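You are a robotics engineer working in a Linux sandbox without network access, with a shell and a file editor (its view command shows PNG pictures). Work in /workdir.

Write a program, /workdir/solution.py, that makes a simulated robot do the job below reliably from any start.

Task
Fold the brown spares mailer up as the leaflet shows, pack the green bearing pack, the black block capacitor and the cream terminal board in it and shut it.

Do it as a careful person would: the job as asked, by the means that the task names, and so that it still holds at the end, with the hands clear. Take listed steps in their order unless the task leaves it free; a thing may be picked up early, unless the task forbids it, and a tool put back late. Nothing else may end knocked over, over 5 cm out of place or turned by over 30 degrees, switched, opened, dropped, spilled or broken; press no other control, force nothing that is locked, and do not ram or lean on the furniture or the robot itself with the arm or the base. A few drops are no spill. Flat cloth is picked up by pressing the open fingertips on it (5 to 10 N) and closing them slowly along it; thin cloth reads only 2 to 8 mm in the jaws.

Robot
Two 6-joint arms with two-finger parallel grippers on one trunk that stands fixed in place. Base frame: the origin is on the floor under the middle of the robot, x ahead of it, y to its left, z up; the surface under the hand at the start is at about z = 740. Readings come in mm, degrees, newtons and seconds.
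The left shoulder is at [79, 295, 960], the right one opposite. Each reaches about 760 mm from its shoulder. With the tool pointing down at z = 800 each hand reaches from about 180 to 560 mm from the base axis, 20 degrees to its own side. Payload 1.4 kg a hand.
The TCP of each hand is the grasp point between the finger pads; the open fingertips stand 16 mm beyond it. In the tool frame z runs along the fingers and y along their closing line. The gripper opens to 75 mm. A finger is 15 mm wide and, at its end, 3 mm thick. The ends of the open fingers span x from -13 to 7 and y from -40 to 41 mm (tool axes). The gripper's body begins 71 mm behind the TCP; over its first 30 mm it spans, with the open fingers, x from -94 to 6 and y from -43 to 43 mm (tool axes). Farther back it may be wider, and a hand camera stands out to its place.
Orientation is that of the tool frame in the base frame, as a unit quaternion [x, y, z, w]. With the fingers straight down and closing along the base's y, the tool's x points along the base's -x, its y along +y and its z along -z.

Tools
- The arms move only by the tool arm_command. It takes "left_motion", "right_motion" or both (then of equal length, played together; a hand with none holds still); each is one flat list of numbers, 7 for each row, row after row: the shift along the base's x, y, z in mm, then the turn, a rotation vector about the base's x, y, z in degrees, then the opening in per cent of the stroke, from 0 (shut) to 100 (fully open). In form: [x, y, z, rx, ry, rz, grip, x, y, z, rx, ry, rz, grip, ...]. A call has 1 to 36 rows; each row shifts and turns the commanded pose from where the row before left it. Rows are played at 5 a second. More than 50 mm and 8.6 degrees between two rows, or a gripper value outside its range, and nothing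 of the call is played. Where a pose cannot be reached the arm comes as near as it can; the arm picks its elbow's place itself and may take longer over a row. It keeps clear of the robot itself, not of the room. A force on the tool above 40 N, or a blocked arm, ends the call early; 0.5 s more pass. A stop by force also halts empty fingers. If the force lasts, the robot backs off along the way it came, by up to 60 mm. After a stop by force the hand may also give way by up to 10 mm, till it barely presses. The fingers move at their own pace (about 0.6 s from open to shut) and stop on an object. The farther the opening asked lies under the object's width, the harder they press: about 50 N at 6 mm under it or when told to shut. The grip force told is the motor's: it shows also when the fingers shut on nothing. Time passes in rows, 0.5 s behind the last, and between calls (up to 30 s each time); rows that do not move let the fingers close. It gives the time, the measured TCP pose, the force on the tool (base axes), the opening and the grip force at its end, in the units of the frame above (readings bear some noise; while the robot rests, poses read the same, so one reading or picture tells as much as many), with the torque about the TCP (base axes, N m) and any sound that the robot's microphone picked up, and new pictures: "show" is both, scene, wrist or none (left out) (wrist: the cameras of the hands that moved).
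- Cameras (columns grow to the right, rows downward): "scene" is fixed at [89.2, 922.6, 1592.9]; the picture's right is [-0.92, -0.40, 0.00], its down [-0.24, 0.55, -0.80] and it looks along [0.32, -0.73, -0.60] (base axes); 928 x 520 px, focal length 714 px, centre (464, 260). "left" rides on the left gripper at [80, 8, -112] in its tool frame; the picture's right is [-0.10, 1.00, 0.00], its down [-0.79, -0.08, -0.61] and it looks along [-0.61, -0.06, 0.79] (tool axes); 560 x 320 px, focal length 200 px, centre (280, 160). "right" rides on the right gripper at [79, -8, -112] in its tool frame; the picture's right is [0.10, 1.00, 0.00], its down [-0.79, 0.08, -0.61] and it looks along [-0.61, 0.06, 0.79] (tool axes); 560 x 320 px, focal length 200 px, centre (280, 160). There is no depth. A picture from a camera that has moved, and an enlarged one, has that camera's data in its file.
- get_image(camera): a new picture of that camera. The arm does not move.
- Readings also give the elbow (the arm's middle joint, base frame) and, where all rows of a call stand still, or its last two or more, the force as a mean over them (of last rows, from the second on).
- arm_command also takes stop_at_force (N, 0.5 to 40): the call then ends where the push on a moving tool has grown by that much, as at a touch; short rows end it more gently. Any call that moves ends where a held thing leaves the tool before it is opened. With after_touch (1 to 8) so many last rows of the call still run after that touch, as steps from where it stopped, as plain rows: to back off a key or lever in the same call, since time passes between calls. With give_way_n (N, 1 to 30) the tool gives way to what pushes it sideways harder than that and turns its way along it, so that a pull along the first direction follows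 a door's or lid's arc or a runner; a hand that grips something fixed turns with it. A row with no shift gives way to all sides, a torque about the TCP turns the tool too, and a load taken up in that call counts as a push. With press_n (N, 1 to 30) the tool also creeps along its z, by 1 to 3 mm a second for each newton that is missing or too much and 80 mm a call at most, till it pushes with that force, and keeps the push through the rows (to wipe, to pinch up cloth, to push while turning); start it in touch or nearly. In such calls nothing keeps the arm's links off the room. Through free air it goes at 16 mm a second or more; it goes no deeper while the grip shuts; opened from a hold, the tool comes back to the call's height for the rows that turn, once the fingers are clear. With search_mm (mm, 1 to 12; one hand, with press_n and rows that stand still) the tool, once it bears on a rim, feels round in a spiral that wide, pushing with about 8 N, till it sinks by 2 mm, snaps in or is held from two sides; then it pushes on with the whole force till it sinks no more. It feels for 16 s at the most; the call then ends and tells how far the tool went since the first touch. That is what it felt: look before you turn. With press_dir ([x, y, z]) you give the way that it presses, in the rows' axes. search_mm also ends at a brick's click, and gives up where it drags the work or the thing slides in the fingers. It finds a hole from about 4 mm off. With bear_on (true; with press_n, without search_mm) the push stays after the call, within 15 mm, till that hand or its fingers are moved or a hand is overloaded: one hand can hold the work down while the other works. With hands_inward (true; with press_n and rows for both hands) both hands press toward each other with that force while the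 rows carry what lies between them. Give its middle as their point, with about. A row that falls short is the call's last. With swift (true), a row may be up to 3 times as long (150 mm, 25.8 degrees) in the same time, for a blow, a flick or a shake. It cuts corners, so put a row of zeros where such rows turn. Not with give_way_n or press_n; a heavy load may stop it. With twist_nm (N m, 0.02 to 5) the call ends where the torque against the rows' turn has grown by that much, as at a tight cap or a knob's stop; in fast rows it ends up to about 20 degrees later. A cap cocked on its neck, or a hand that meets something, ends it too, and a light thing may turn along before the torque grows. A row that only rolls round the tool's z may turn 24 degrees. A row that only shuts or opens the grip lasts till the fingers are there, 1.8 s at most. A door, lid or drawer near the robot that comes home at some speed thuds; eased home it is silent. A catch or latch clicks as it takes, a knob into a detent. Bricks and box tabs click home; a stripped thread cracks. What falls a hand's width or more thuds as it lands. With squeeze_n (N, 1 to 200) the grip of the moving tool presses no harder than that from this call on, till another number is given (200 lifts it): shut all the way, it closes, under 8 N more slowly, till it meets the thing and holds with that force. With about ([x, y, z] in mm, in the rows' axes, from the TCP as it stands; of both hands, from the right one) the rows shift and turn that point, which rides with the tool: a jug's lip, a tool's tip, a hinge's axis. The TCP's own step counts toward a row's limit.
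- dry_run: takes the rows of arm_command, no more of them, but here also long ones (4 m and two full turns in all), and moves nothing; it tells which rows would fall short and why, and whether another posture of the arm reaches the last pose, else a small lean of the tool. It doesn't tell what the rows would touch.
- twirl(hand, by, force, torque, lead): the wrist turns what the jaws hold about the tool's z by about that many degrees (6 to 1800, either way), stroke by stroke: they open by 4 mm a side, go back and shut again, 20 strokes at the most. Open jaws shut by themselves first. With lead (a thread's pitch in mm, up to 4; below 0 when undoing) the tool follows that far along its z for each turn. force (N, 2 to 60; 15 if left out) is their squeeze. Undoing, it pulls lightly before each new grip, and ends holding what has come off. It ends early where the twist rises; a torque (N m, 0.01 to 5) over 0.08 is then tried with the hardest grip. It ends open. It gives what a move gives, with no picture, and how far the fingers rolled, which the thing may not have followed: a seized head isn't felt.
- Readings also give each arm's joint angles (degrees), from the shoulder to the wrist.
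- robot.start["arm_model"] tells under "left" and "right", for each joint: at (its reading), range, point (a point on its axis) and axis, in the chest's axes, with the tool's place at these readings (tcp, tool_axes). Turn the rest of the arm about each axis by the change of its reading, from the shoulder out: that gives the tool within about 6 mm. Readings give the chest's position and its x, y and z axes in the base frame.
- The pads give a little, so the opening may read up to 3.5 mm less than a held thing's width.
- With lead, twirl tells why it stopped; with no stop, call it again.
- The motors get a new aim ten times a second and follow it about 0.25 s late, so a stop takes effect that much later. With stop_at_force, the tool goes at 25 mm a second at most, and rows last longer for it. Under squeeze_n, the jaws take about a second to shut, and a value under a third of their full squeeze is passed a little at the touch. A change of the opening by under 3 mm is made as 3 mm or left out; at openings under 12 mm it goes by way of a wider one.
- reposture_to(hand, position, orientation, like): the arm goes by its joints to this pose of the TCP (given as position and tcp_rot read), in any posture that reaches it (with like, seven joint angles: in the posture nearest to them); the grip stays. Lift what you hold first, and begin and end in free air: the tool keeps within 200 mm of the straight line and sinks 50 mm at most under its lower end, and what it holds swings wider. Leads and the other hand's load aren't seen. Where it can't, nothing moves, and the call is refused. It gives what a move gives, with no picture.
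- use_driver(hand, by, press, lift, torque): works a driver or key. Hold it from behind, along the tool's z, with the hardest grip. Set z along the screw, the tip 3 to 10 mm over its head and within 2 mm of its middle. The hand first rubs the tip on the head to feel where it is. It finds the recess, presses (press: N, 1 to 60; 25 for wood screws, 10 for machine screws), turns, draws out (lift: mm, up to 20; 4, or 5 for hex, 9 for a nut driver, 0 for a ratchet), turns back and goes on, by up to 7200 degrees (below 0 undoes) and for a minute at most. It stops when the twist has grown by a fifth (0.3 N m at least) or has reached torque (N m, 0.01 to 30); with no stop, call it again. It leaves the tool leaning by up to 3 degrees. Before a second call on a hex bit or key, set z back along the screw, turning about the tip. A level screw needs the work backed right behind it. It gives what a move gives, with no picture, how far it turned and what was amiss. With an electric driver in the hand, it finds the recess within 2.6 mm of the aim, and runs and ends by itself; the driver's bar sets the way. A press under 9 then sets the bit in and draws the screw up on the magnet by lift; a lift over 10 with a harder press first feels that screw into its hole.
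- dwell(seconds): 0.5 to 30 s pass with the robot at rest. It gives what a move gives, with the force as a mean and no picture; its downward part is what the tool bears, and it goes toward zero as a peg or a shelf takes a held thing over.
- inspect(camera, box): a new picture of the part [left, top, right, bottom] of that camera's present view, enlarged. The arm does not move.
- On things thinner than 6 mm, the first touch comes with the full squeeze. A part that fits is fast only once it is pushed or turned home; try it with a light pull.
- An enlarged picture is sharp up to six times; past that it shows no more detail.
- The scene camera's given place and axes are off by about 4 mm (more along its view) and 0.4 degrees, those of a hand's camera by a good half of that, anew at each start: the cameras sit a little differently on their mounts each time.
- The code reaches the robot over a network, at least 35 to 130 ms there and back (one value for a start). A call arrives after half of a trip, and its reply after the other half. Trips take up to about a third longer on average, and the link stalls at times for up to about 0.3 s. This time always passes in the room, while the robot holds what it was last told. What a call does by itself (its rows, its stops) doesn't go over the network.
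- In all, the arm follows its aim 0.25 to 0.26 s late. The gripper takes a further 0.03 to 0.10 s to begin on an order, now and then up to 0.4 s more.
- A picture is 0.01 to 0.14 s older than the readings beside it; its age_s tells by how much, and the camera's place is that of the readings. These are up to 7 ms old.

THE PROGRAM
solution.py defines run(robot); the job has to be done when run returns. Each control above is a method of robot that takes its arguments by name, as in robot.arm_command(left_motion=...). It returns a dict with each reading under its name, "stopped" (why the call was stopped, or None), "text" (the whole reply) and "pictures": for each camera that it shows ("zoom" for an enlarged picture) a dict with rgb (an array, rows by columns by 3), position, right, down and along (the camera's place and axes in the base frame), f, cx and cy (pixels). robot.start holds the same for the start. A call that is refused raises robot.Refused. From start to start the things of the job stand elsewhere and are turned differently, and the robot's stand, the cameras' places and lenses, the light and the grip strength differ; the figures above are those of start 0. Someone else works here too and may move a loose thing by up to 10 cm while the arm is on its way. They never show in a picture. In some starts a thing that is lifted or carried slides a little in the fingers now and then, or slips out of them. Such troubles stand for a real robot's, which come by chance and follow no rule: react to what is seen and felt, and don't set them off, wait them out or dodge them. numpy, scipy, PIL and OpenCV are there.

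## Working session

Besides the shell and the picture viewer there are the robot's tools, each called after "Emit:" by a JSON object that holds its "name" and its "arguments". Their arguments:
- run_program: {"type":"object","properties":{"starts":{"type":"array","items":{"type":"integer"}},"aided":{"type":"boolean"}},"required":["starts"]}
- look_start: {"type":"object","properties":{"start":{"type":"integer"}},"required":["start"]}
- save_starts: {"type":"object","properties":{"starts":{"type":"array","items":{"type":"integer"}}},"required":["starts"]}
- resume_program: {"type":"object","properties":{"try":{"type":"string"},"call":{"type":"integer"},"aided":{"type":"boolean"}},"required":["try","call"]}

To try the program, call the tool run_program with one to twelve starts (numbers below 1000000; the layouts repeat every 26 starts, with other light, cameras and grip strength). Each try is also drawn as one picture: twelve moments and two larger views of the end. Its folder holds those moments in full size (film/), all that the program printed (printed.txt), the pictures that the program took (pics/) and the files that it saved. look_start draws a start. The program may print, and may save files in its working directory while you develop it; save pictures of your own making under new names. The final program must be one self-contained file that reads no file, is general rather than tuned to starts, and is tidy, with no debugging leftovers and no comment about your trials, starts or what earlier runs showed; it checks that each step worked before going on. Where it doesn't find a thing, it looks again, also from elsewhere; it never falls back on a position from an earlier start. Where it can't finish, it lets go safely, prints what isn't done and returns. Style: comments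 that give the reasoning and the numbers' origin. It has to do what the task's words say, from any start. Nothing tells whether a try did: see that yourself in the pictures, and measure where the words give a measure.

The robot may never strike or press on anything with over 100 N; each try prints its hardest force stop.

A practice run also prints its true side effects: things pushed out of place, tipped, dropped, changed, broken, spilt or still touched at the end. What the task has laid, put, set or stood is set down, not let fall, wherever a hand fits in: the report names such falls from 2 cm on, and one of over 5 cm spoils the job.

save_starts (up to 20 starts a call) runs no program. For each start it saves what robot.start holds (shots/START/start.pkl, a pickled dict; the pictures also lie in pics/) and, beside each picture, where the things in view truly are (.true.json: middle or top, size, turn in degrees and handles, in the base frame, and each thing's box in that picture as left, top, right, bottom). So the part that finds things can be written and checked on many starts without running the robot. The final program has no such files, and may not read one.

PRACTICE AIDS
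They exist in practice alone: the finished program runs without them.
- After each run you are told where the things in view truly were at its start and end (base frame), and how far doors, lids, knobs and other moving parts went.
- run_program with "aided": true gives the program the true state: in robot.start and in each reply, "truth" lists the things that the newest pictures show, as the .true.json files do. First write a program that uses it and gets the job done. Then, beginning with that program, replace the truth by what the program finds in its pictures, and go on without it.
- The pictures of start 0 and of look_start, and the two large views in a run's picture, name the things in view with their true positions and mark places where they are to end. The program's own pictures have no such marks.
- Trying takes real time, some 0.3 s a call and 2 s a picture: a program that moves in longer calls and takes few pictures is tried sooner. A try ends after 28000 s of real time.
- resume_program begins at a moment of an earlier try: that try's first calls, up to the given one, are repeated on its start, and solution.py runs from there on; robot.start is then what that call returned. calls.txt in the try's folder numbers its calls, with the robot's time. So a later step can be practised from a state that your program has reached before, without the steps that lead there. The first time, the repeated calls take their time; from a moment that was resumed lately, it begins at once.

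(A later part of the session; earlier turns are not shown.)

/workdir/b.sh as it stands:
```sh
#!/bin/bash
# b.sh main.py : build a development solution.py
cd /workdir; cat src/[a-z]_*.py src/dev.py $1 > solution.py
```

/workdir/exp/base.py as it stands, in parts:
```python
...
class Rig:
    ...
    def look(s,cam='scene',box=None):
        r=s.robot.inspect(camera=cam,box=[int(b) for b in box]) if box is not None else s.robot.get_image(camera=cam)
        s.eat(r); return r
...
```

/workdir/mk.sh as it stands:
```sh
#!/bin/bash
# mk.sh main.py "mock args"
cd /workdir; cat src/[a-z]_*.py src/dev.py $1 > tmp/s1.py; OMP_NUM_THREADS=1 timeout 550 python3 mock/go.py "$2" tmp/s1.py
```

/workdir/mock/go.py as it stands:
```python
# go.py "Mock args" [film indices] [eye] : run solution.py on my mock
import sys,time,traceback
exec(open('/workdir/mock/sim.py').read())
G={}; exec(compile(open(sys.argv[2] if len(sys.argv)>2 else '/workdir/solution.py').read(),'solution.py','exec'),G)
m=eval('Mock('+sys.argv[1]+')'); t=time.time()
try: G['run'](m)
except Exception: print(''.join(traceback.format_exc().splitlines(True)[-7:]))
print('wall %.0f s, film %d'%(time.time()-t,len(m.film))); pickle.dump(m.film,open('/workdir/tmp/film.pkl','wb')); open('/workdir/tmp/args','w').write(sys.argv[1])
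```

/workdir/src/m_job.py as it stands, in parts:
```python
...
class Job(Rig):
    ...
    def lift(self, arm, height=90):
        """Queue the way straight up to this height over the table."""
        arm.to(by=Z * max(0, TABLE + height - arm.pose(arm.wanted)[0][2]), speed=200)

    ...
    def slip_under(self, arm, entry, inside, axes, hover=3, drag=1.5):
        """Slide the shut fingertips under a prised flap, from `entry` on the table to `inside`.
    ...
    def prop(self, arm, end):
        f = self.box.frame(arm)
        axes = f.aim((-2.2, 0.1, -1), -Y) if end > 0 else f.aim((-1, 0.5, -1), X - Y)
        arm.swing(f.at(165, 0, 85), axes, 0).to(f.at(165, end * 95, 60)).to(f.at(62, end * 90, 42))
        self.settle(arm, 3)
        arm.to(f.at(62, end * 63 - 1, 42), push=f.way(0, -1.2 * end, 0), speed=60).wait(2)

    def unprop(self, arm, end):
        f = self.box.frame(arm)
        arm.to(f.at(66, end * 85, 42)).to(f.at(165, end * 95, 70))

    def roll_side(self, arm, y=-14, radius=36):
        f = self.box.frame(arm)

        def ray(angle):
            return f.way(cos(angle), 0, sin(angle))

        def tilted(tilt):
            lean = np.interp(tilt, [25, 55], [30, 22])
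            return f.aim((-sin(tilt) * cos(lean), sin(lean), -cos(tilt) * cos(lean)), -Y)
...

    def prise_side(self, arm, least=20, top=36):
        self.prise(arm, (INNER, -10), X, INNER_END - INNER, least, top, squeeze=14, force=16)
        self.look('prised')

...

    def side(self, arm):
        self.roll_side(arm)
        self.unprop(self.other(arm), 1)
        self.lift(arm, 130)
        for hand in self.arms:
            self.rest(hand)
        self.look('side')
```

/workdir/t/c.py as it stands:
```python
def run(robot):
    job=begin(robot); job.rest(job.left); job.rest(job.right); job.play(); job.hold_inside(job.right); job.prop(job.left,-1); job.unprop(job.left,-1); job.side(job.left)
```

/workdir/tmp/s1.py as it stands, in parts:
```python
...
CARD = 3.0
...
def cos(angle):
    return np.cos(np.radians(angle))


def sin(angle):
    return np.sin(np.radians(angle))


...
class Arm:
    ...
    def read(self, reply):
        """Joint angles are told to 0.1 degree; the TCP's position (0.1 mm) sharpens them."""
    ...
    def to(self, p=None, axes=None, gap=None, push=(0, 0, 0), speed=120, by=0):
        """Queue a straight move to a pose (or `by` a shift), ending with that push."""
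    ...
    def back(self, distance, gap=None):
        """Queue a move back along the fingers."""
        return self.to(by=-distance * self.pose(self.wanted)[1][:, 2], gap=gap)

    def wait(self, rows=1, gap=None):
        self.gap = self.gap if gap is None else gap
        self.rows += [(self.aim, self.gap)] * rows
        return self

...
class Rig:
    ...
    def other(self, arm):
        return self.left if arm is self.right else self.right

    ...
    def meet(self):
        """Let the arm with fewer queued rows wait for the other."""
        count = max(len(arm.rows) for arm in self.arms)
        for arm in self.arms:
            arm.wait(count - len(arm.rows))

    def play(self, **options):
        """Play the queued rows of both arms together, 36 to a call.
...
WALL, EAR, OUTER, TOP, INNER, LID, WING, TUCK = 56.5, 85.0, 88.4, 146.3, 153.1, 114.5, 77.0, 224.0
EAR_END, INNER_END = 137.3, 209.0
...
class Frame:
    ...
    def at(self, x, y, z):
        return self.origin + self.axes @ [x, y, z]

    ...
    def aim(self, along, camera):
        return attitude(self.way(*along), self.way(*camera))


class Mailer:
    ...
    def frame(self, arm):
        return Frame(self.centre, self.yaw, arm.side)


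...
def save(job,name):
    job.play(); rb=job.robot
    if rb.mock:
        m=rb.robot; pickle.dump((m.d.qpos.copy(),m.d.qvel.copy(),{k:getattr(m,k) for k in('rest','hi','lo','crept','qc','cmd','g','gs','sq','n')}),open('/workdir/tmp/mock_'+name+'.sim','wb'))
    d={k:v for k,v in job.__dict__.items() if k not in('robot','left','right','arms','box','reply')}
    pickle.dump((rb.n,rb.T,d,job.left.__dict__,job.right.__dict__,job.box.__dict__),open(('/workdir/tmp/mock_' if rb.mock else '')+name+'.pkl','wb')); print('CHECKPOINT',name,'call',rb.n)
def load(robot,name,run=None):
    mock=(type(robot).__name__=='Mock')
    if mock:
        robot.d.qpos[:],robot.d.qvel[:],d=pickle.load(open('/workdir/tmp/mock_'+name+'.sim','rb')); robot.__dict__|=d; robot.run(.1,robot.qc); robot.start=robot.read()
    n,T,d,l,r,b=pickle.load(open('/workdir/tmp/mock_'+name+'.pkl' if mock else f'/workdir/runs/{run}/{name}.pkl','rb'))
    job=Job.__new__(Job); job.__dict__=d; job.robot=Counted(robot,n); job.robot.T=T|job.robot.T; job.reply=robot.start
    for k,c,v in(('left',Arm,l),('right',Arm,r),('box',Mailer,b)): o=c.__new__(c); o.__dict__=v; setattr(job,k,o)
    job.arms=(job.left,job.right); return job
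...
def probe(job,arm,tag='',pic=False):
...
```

View /workdir/tmp/m1.png

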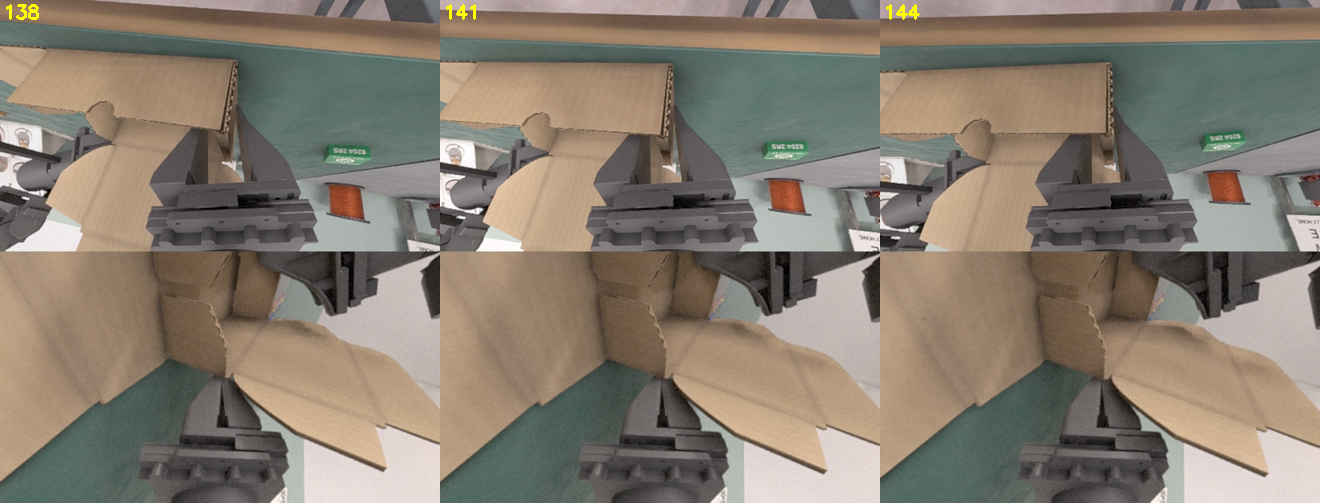

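View /workdir/tmp/m.png

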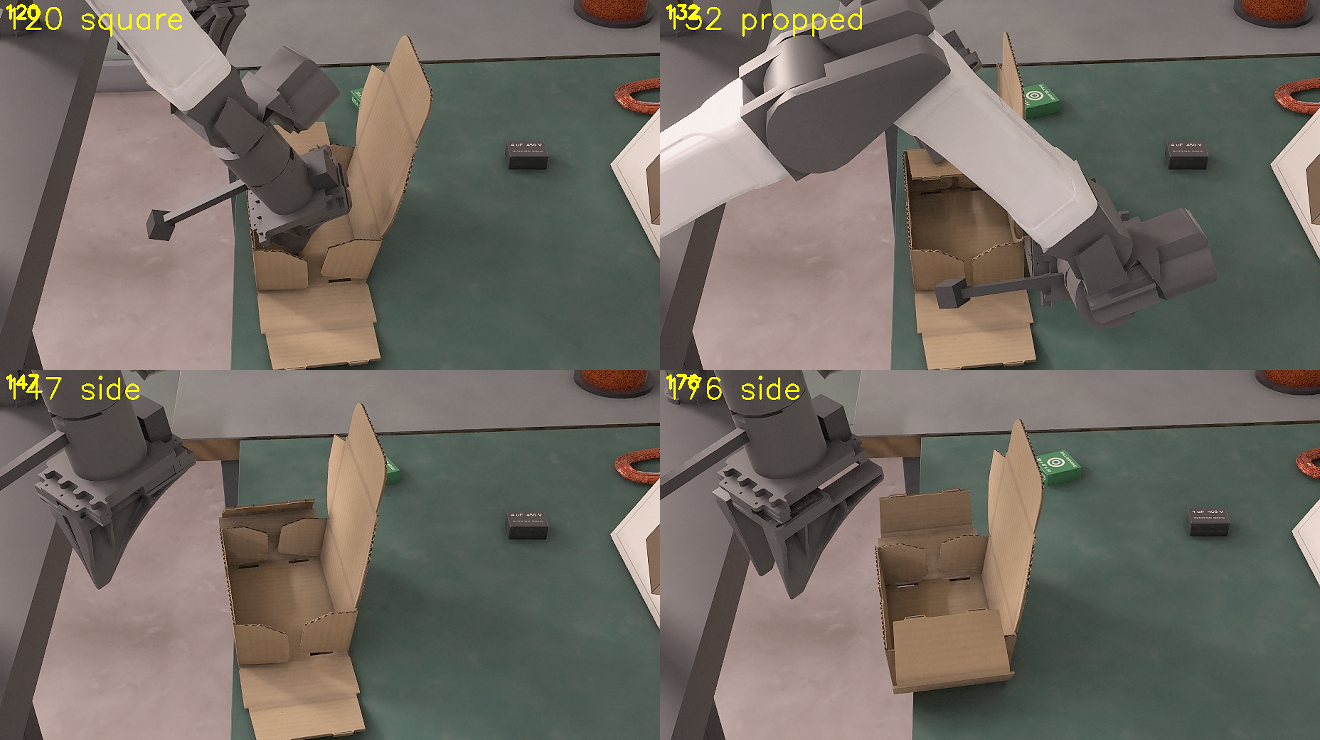

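```bash
cd /workdir
python3 - <<'E'
s=open('src/m_job.py').read()
a=s.index("    def roll_side("); b=s.index("    def prise_side(")
s=s[:a]+'''    def side_tools(self, arm, y=-14, radius=38):
        f = self.box.frame(arm)

        def ray(angle):
            return f.way(cos(angle), 0, sin(angle))

        def tilted(tilt):
            lean = np.interp(tilt, [25, 55], [30, 22])
            return f.aim((-sin(tilt) * cos(lean), sin(lean), -cos(tilt) * cos(lean)), -Y)

        def contact(outer, inner):
            """Where the fingertip's face bears on the inner wall. While the wall is flatter than the finger, its rim rides on the finger."""
            way = outer + inner
            steep, rest = max(way, 42), INNER_END - INNER - radius
            return (f.at(OUTER, y, CARD / 2) + (TOP - OUTER) * ray(outer) + (INNER - TOP) * ray(outer + np.interp(inner, [0, 50, 120, 150], [0, 16, 75, 92]))
                    + (radius + rest) * ray(way) - rest * ray(steep) + 3.5 * ray(steep - 90))

        def jaws(p, tilt, gap, force, couple=0, shut=None):
            axes = tilted(tilt)
            middle = p + gap / 2 * ray(-tilt)
            moment = np.cross(p - middle, force) + couple * np.cross(ray(0), ray(90))
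            arm.to(middle, axes, gap if shut is None else shut, speed=70, push=np.r_[force, moment])

        def straddle(p, tilt, x, force, **more):
            """The outer finger touches the plane x: with its tip, or with its face on the wall's top corner."""
            span = f.axes.T @ (f.at(x, y, 60) - p)
            jaws(p, tilt, span[0] / cos(tilt) if tilt > 0 else span[0] * cos(tilt) - span[2] * sin(tilt), force, **more)

        return f, y, ray, tilted, contact, jaws, straddle

    def raise_side(self, arm):
        f, y, ray, tilted, contact, jaws, straddle = self.side_tools(arm)
        self.slip_under(arm, f.at(220, y, 0), f.at(195, y, 0), tilted(55), 1.5)
        for outer, inner, gap in ((10, 20, 0), (20, 22, 0), (30, 24, 20), (40, 26, 45), (52, 28, 68), (66, 30, 70), (78, 34, 70)):
            jaws(contact(outer, inner), 56, gap, (1 + outer / 100) * ray(outer + inner / 2 + 90))
        for outer, inner, x, z, inward, down in ((90, 36, 108, 34, 2.4, 1.5), (91, 52, 102, 32, 2, 2.5), (91, 70, 97, 31, 1.1, 3.3), (90, 86, 94, 30, 0.5, 3.8)):
            p = contact(outer, inner)
            span = p - f.at(x, y, z)
            gap = np.linalg.norm(span)
            jaws(p, np.degrees(np.arcsin(span[2] / gap)), gap, inward * ray(180) - down * Z)
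        self.meet()
        holder = self.other(arm)
        holder.to().back(95)
        self.prop(holder, 1)
        self.look('propped'); save(self, 'prop')

    def close_side(self, arm):
        f, y, ray, tilted, contact, jaws, straddle = self.side_tools(arm)
        for inner, tilt, x in ((102, 22, 93), (118, 10, 92), (132, 0, 91), (145, -7, 91), (157, -12, 90.5)):
            straddle(contact(89, inner), tilt, x, -4.5 * Z)
        self.probe(arm, 'rolled', [arm.name])
        for x, z, tilt in ((69, 24, -10), (74, 26, -6), (80, 28, 0)):
            straddle(f.at(x, y, z), tilt, 90, -4 * Z, shut=0)
        arm.wait(3)
        self.play(squeeze_n=22)
        print('opening', arm.opening)
        self.probe(arm, 'pinched', [arm.name])
        for z, tilt in ((26.5, -7), (25, -14), (23, -21)):
            straddle(f.at(80, y, z), tilt, 90, -9 * Z, shut=0, couple=400)
            self.play()
            print('opening', arm.opening)
            self.probe(arm, f'down {tilt}', [arm.name])
        self.unprop(self.other(arm), 1)
        self.play()
        straddle(f.at(72, y, 27), -12, 100, -2 * Z)
        self.play(squeeze_n=200)
        self.probe(arm, 'opened', [arm.name])
        straddle(f.at(55, y, 32), 0, 115, 0 * Z)
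        arm.back(70)

'''+s[b:]
a=s.index("    def side(self, arm):")
s=s[:a]+'''    def side(self, arm):
        self.raise_side(arm)
        self.side2(arm)

    def side2(self, arm):
        self.close_side(arm)
        self.lift(arm, 130)
        for hand in self.arms:
            self.rest(hand)
        self.look('side')
'''
open('src/m_job.py','w').write(s)
E
./mk.sh t/c.py "blank=(416,-4,-85),edge=330,angles={'front wall':87,'back wall':75,'lid':-3,'right lid wing':18,**{s+e:84 for s in('left ','right ') for e in('front ear','back ear')},'left inner wall':11,'right inner wall':11}" | cut -c1-260
cat > t/a.py <<'E'
def run(robot):
    job=load(robot,'prop','043_start18')
    job.side2(job.left); save(job,'s1')
E
./b.sh t/a.py; ls runs/043_start18/*.pkl; grep -n "CHECKPOINT" runs/043_start18/printed.txt
```

```text
felt 0.22866043361039923
hover miss [ 0.   0.1 -0.5]
[under] c6 t15 box(416,-4,-85,tilt0) BW73 FW87 LBE84 LFE84 LIW14 LOW3 LWT3 lid-3 RBE84 RFE84 RIW11 RLW18
      f63 hits: base/Rtip 16, front wall/Ltip 3, Linner wall/Ltip 1, Ltip/table 4
under miss [ 1.5  2.2 -1. ]
[propped] c9 t27 box(416,-5,-86,tilt0) BW90 LBE89 LFE88 LIW29 LOW78 LWT72
      f118 hits: back wall/Rtip 2, base/Rtip 16, Linner wall/Ltip 3
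CHECKPOINT prop call 9
[rolled] c10 t29 box(414,-5,-87,tilt0) BW88 LIW64 LOW89 LWT90
      f128 hits: back wall/Rfinger 6, back wall/Rtip 6, Lfinger/Louter wall 13, Linner wall/Ltip 8, Louter wall/Ltip 13
      l tip [ 80.2 -16.4  31.7] miss [ 0.1  2.7 -2.3] F [ 0.3  1.1 -5.9] read [0. 0. 0.] dq [-0.2  0.4  0.1 -0.9  0.2  0.4]
opening 9.0
[pinched] c11 t31 box(414,-5,-87,tilt0) LFE90 LIW116 LOW90 LWT64
      f135 hits: back wall/Rfinger 1, back wall/Rtip 0, Lfinger/Linner wall 7, Lfinger/Louter wall 17, Linner wall/Ltip 25, Louter wall/Ltip 31
      l tip [ 85.2 -16.5  34.1] miss [-0.4  2.7 -6.1] F [-0.6  1.9 -6.9] read [0. 0. 0.] dq [ 0.   1.1  0.1 -1.6  0.6  0.8]
opening 12.4
[down -7] c12 t32 box(414,-5,-87,tilt0) LIW104 LWT76
      f139 hits: back wall/Rfinger 1, back wall/Rtip 0, Lfinger/Linner wall 8, Lfinger/Louter wall 11, Linner wall/Ltip 22, Louter wall/Ltip 22
      l tip [ 86.5 -16.5  33.4] miss [ 0.3  2.6 -6.1] F [ 1.4  0.6 -8.2] read [0. 0. 0.] dq [-0.1  1.   0.2 -1.5  0.4  0.7]
opening 16.1
[down -14] c13 t33 box(414,-5,-87,tilt0) LIW93 LWT87
      f142 hits: back wall/Rfinger 1, back wall/Rtip 0, Lfinger/Louter wall 13, Linner wall/Ltip 23, Louter wall/Ltip 14
      l tip [ 87.7 -16.4  32.9] miss [ 0.9  2.5 -5.7] F [ 1.5  0.3 -7.4] read [0. 0. 0.] dq [-0.2  0.9  0.2 -1.3  0.5  0.6]
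opening 20.0
[down -21] c14 t33 box(414,-5,-87,tilt0) LIW87 LWT93
      f145 hits: back wall/Rfinger 1, back wall/Rtip 0, Lfinger/Louter wall 13, Linner wall/Ltip 28, Louter wall/Ltip 17
      l tip [ 89.1 -16.5  32.2] miss [ 1.2  2.6 -5.1] F [ 1.3  0.2 -6.4] read [0. 0. 0.] dq [-0.1  0.8  0.2 -1.2  0.8  0.4]
[opened] c16 t36 box(412,-3,-87,tilt0) BW83 FW84 LIW98 LWT81
      f156 hits: front wall/Lfinger 2, Lfinger/Louter wall 79, Linner wall/Ltip 49, Louter wall/Ltip 64
      l tip [ 89.3 -18.2  24.5] miss [-3.2  5.9  6.1] F [ 0.   0.1 -0.3] read [0. 0. 0.] dq [-0.  -0.6 -0.3 -0.5  0.5 -0. ]
[side] c17 t40 box(412,-3,-87,tilt0) 
wall 21 s, film 173
runs/043_start18/back.pkl
runs/043_start18/ears1.pkl
runs/043_start18/prop.pkl
runs/043_start18/s1.pkl
runs/043_start18/s2.pkl
runs/043_start18/square.pkl
runs/043_start18/walls.pkl
12:CHECKPOINT back call 57
22:CHECKPOINT walls call 73
33:CHECKPOINT ears1 call 94
44:CHECKPOINT square call 120
50:CHECKPOINT prop call 132
61:CHECKPOINT s1 call 147
67:CHECKPOINT prop call 161
78:CHECKPOINT s2 call 176
```

```bash
cd /workdir && ls
```

```text
__pycache__
b.sh
exp
m.py
mk.sh
mock
pics
runs
shots
solution.py
src
start0
t
tmp
zm.py
```

```bash
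cd /workdir && cat src/a_base.py src/b_arm.py
```

```text
"""Fold the spares mailer as its leaflet shows, pack the three parts and shut it.

Units are mm, degrees and newtons. The mailer's own frame has its origin on the table under the
middle of the base panel, x to the right, y toward the lid and z up.
"""
import re

import cv2
import numpy as np
from scipy.ndimage import map_coordinates
from scipy.optimize import least_squares
from scipy.spatial.transform import Rotation

X, Y, Z = np.eye(3)
TABLE = 740.0
CARD = 3.0


class Stuck(Exception):
    """A step can't be completed."""


def unit(v):
    return np.asarray(v, float) / np.linalg.norm(v)


def cos(angle):
    return np.cos(np.radians(angle))


def sin(angle):
    return np.sin(np.radians(angle))


def wrap(angle, period=360):
    return (angle + period / 2) % period - period / 2


def turn(axis, angle):
    """Matrix of a turn about a unit axis."""
    x, y, z = axis
    cross = np.array([[0, -z, y], [z, 0, -x], [-y, x, 0]])
    return np.eye(3) + sin(angle) * cross + (1 - cos(angle)) * cross @ cross


def rotvec(matrix):
    return Rotation.from_matrix(matrix).as_rotvec(degrees=True)


def spin(vector):
    return Rotation.from_rotvec(vector, degrees=True).as_matrix()


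def attitude(along, camera):
    """Tool axes with the fingers pointing `along` and the camera's side (the fingers' straight
    edge, tool x) as near to `camera` as that allows."""
    z = unit(along)
    y = unit(np.cross(z, camera))
    return np.column_stack([np.cross(y, z), y, z])


# ------------------------------------------------------------------------------------- the arms

JOINTS = [0, 1, 3, 4, 5, 6]     # the readings list a seventh joint, which is fixed
TIP = np.array([0, 0, 16.0])    # the fingertips' middle, from the TCP
OPEN = 75.0
# Each joint is a spring toward its aim, in N m per radian, and lags by its friction, in degrees
# when it moves down or up its range. Both were identified from aims against readings.
STIFFNESS = np.array([80, 80, 80, 10, 10, 10.0])
FRICTION = np.array([[-0.3, -1.6, -0.7, -1.0, -0.75, -0.7], [0.3, 1.1, 0.8, 0.7, 0.75, 0.7]])


class OutOfReach(Stuck):
    pass


class Stopped(Stuck):
    pass


def lowest(axes):
    """How far the lowest corner of the shut fingertips lies below their middle."""
    return -min(axes[2] @ [x, y, 0] for x in (-8, 5) for y in (-2.5, 2.5))


class Arm:
    """One arm: its kinematics, its calibration and the rows that it has yet to play.

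    All poses are those of the fingertips' middle. The joints are soft, so a pose is turned into
    joint angles, the lag of friction and the give under a wanted push are added to these, and the
    pose that this gives is what the robot is told.
    """

    def __init__(self, start, name):
        self.name = name
        self.side = 1 if name == "right" else -1
        model = start["arm_model"][name]
        chest = np.array([0, 0, round(start["chest position"][2], -1)])
        self.at = np.array(model["at"])[JOINTS]
        self.low, self.high = np.array(model["range"])[JOINTS].T + [[1], [-1]]
        self.points = np.array(model["point"])[JOINTS] + chest
        self.axes = np.array([unit(model["axis"][j]) for j in JOINTS])
        self.tcp = np.array(model["tcp"]) + chest
        self.tool = Rotation.from_matrix(np.array(model["tool_axes"]).T).as_matrix()
        self.offset = np.zeros(6)       # true joint angles less their readings
        self.shift = np.zeros(3)        # true place of the arm's foot less the model's
        self.friction = FRICTION.copy()
        self.gap = OPEN
        self.read(start)
        self.restart()

    def restart(self):
        """Take the measured posture as the commanded one."""
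        self.aim = self.sent = self.wanted = self.q
        self.heading = np.zeros(6)
        self.push = np.zeros(6)
        self.rows = []

    def read(self, reply):
        """Joint angles are told to 0.1 degree; the TCP's position (0.1 mm) sharpens them."""
        q = np.array(reply[self.name + "_joint angles"])[JOINTS]
        p, _, jacobian = self.chain(q)
        system = np.vstack([np.eye(6) / 0.04, np.radians(jacobian[:3]) / 0.1])
        miss = np.r_[np.zeros(6), (reply[self.name + "_position"] - p) / 0.1]
        self.q = q + np.linalg.lstsq(system, miss, rcond=None)[0]
        self.opening = reply[self.name + "_finger_gap"]

    def chain(self, q, point=np.zeros(3)):
        """Position, axes and Jacobian of a point of the tool in the robot's own model."""
        axes, origin = np.eye(3), np.zeros(3)
        pivots, lines = [], []
        for pivot, axis, angle in zip(self.points, self.axes, q - self.at):
            pivots.append(axes @ pivot + origin)
            lines.append(axes @ axis)
            axes = axes @ turn(axis, angle)
            origin = pivots[-1] - axes @ pivot
        p = axes @ (self.tcp + self.tool @ point) + origin
        lines = np.array(lines)
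        return p, axes @ self.tool, np.vstack([np.cross(lines, p - pivots).T, lines.T])

    def pose(self, q=None):
        """Where the fingertips truly are at these readings (the present ones if none)."""
        p, axes, _ = self.chain((self.q if q is None else q) + self.offset, TIP)
        return p + self.shift, axes

    def solve(self, p, axes, q=None):
        """The readings at which the fingertips truly have this pose, or None."""
        if q is None:
            out = p - self.points[0]
            q = np.array([np.degrees(np.arctan2(out[1], out[0])), 30, 90, 45, 90, 0.0])
        weight = np.array([1, 1, 1, 200, 200, 200])
        for _ in range(30):
            here, now, jacobian = self.chain(q + self.offset, TIP)
            miss = weight * np.r_[p - self.shift - here, np.radians(rotvec(axes @ now.T))]
            if np.linalg.norm(miss) < 0.05:
                return q
            jacobian = jacobian * weight[:, None]
            step = np.degrees(np.linalg.solve(jacobian.T @ jacobian + 4 * np.eye(6),
                                              jacobian.T @ miss))
            q = np.clip(q + step * min(1, 25 / np.abs(step).max()), self.low, self.high)
        return None

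    def reaches(self, p, axes, spare=4):
        """Whether the pose leaves every joint some degrees to spare for friction and pushing."""
        q = self.solve(p, axes)
        return q is not None and min((q - self.low).min(), (self.high - q).min()) > spare

    def give(self, q, push):
        """How far the aim must lead the joints for a force and moment (N mm) at the fingertips."""
        jacobian = self.chain(q + self.offset, TIP)[2]
        return np.degrees(jacobian.T @ push / 1000 / STIFFNESS)

    def step(self, q, push):
        """Queue one posture; a joint that moves is led by its friction."""
        change = q - self.wanted
        moves = np.abs(change) > np.where(np.sign(change) == self.heading, 0, 0.15)
        self.heading = np.where(moves, np.sign(change), self.heading)
        self.wanted = np.where(moves, q, self.wanted)
        lag = np.where(self.heading > 0, self.friction[1], self.friction[0]) * (self.heading != 0)
        self.push = push
        self.command(self.wanted + lag + self.give(q, push))

    def split(self, first, last, gap):
        """The rows from one aim to the next, within a row's limits of 50 mm and 8.6 degrees."""
        (p0, axes0, _), (p1, axes1, _) = self.chain(first), self.chain(last)
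        size = max(np.linalg.norm(p1 - p0) / 46, np.linalg.norm(rotvec(axes1 @ axes0.T)) / 8)
        return [(between, gap) for between in np.linspace(first, last, int(size) + 2)[1:]]

    def command(self, aim):
        aim = np.clip(aim, self.low, self.high)
        self.rows += self.split(self.aim, aim, self.gap)
        self.aim = aim

    def motion(self, count):
        """The next rows in the robot's form: shifts and turns from the last commanded pose."""
        flat = []
        for aim, gap in self.wait(count - len(self.rows)).rows[:count]:
            (p0, axes0, _), (p1, axes1, _) = self.chain(self.sent), self.chain(aim)
            flat += [*(p1 - p0), *rotvec(axes1 @ axes0.T), gap / OPEN * 100]
            self.sent = aim
        return [float(v) for v in flat]

    def resume(self):
        """Lead from the measured posture back to the queued rows."""
        self.sent = self.q
        self.rows[:1] = self.split(self.q, *(self.rows or [(self.aim, self.gap)])[0])

    def to(self, p=None, axes=None, gap=None, push=(0, 0, 0), speed=120, by=0):
        """Queue a straight move to a pose (or `by` a shift), ending with that push."""
        p0, axes0 = self.pose(self.wanted)
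        p = (p0 if p is None else p) + by
        twist = np.zeros(3) if axes is None else rotvec(axes @ axes0.T)
        push0, push = self.push, np.r_[push, 0, 0, 0][:6]
        self.gap = self.gap if gap is None else gap
        count = 1 + int(max(np.linalg.norm(p - p0) * 5 / speed, np.linalg.norm(twist) / 7,
                            np.linalg.norm((push - push0)[:3]) / 4))
        for part in np.arange(1, count + 1) / count:
            q = self.solve(p0 + (p - p0) * part, spin(twist * part) @ axes0, self.wanted)
            if q is None:
                raise OutOfReach(f"the {self.name} hand can't reach {np.round(p)}")
            self.step(q, push0 + (push - push0) * part)
        return self

    def swing(self, p, axes, gap=None):
        """Queue a move by the joints, for free air: it never runs into a joint's limit."""
        goal = self.solve(p, axes)
        if goal is None:
            raise OutOfReach(f"the {self.name} hand can't reach {np.round(p)}")
        self.gap = self.gap if gap is None else gap
        p0, axes0 = self.pose(self.wanted)
        count = 1 + int(max(np.linalg.norm(p - p0) / 40, np.linalg.norm(rotvec(axes @ axes0.T)) / 7,
                            np.abs(goal - self.wanted).max() / 9))
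        for q in np.linspace(self.wanted, goal, count + 1)[1:]:
            self.step(q, np.zeros(6))
        return self

    def back(self, distance, gap=None):
        """Queue a move back along the fingers."""
        return self.to(by=-distance * self.pose(self.wanted)[1][:, 2], gap=gap)

    def wait(self, rows=1, gap=None):
        self.gap = self.gap if gap is None else gap
        self.rows += [(self.aim, self.gap)] * rows
        return self

    def miss(self):
        return self.pose(self.wanted)[0] - self.pose()[0]

    def learn_friction(self):
        """At the end of a move in free air a joint's lag is its friction."""
        for joint in np.flatnonzero(self.heading):
            way = self.heading[joint]
            lag = way * np.clip(way * (self.aim[joint] - self.q[joint]), 0.1, 2.8)
            self.friction[int(way > 0), joint] += 0.3 * (lag - self.friction[int(way > 0), joint])

    def correct(self):
        """Queue a nudge against what the fingertips miss. The shoulder and elbow stick most, so
        the lighter joints take the larger share; each one that moves is led by its friction."""
        give = self.give(self.wanted, self.push)
        lag = self.aim - self.q - give
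        jacobian = np.radians(self.chain(self.q + self.offset, TIP)[2][:3])
        share = np.array([1, 0.25, 0.5, 1, 1, 0.3])
        shared = jacobian * share
        step = 0.5 * (self.wanted - self.q)
        step += share * np.linalg.solve(shared.T @ shared + 0.05 * np.eye(6),
                                        shared.T @ (self.miss() - jacobian @ step))
        moves = np.abs(step) * np.linalg.norm(jacobian, axis=0) > 0.35
        lead = np.where(step > 0, self.friction[1], self.friction[0])
        loaded = (np.sign(step) == np.sign(lag)) & (np.abs(lag) > 0.8 * np.abs(lead))
        self.heading = np.where(moves, np.sign(step), self.heading)
        self.command(np.where(moves, self.q + step + np.where(loaded, lag, 0.85 * lead) + give,
                              self.aim))


class Rig:
    """Both arms, and the calls that play their queued rows."""

    def __init__(self, robot):
        self.robot = robot
        self.left, self.right = Arm(robot.start, "left"), Arm(robot.start, "right")
        self.arms = (self.left, self.right)
        self.reply = robot.start

    def other(self, arm):
        return self.left if arm is self.right else self.right

    def take(self, reply):
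        self.reply = reply
        for arm in self.arms:
            arm.read(reply)
        return reply

    def meet(self):
        """Let the arm with fewer queued rows wait for the other."""
        count = max(len(arm.rows) for arm in self.arms)
        for arm in self.arms:
            arm.wait(count - len(arm.rows))

    def play(self, **options):
        """Play the queued rows of both arms together, 36 to a call.

        Card that slides between the open jaws counts as a held thing lost. Such a stop drops
        the commanded poses of both arms, so they are taken up again and the rest is played.
        """
        while busy := [arm for arm in self.arms if arm.rows]:
            count = min(36, max(len(arm.rows) for arm in busy))
            motions = {arm.name + "_motion": arm.motion(count) for arm in busy}
            stop = self.take(self.robot.arm_command(**motions, **options))["stopped"]
            if stop and "left the tool" not in stop:
                for arm in self.arms:
                    arm.restart()
                raise Stopped(stop)
            row = re.search(r"row (\d+)", stop or "")
            for arm in self.arms:
                del arm.rows[:int(row[1]) - 1 if row else count]
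                if stop:
                    arm.resume()

    def settle(self, arm, within=1.5, tries=3):
        """Play the rows and bring this hand, which is in free air, to where it is wanted."""
        self.play()
        arm.learn_friction()
        for _ in range(tries):
            if np.linalg.norm(arm.miss()) < within:
                break
            arm.correct()
            self.play()
```

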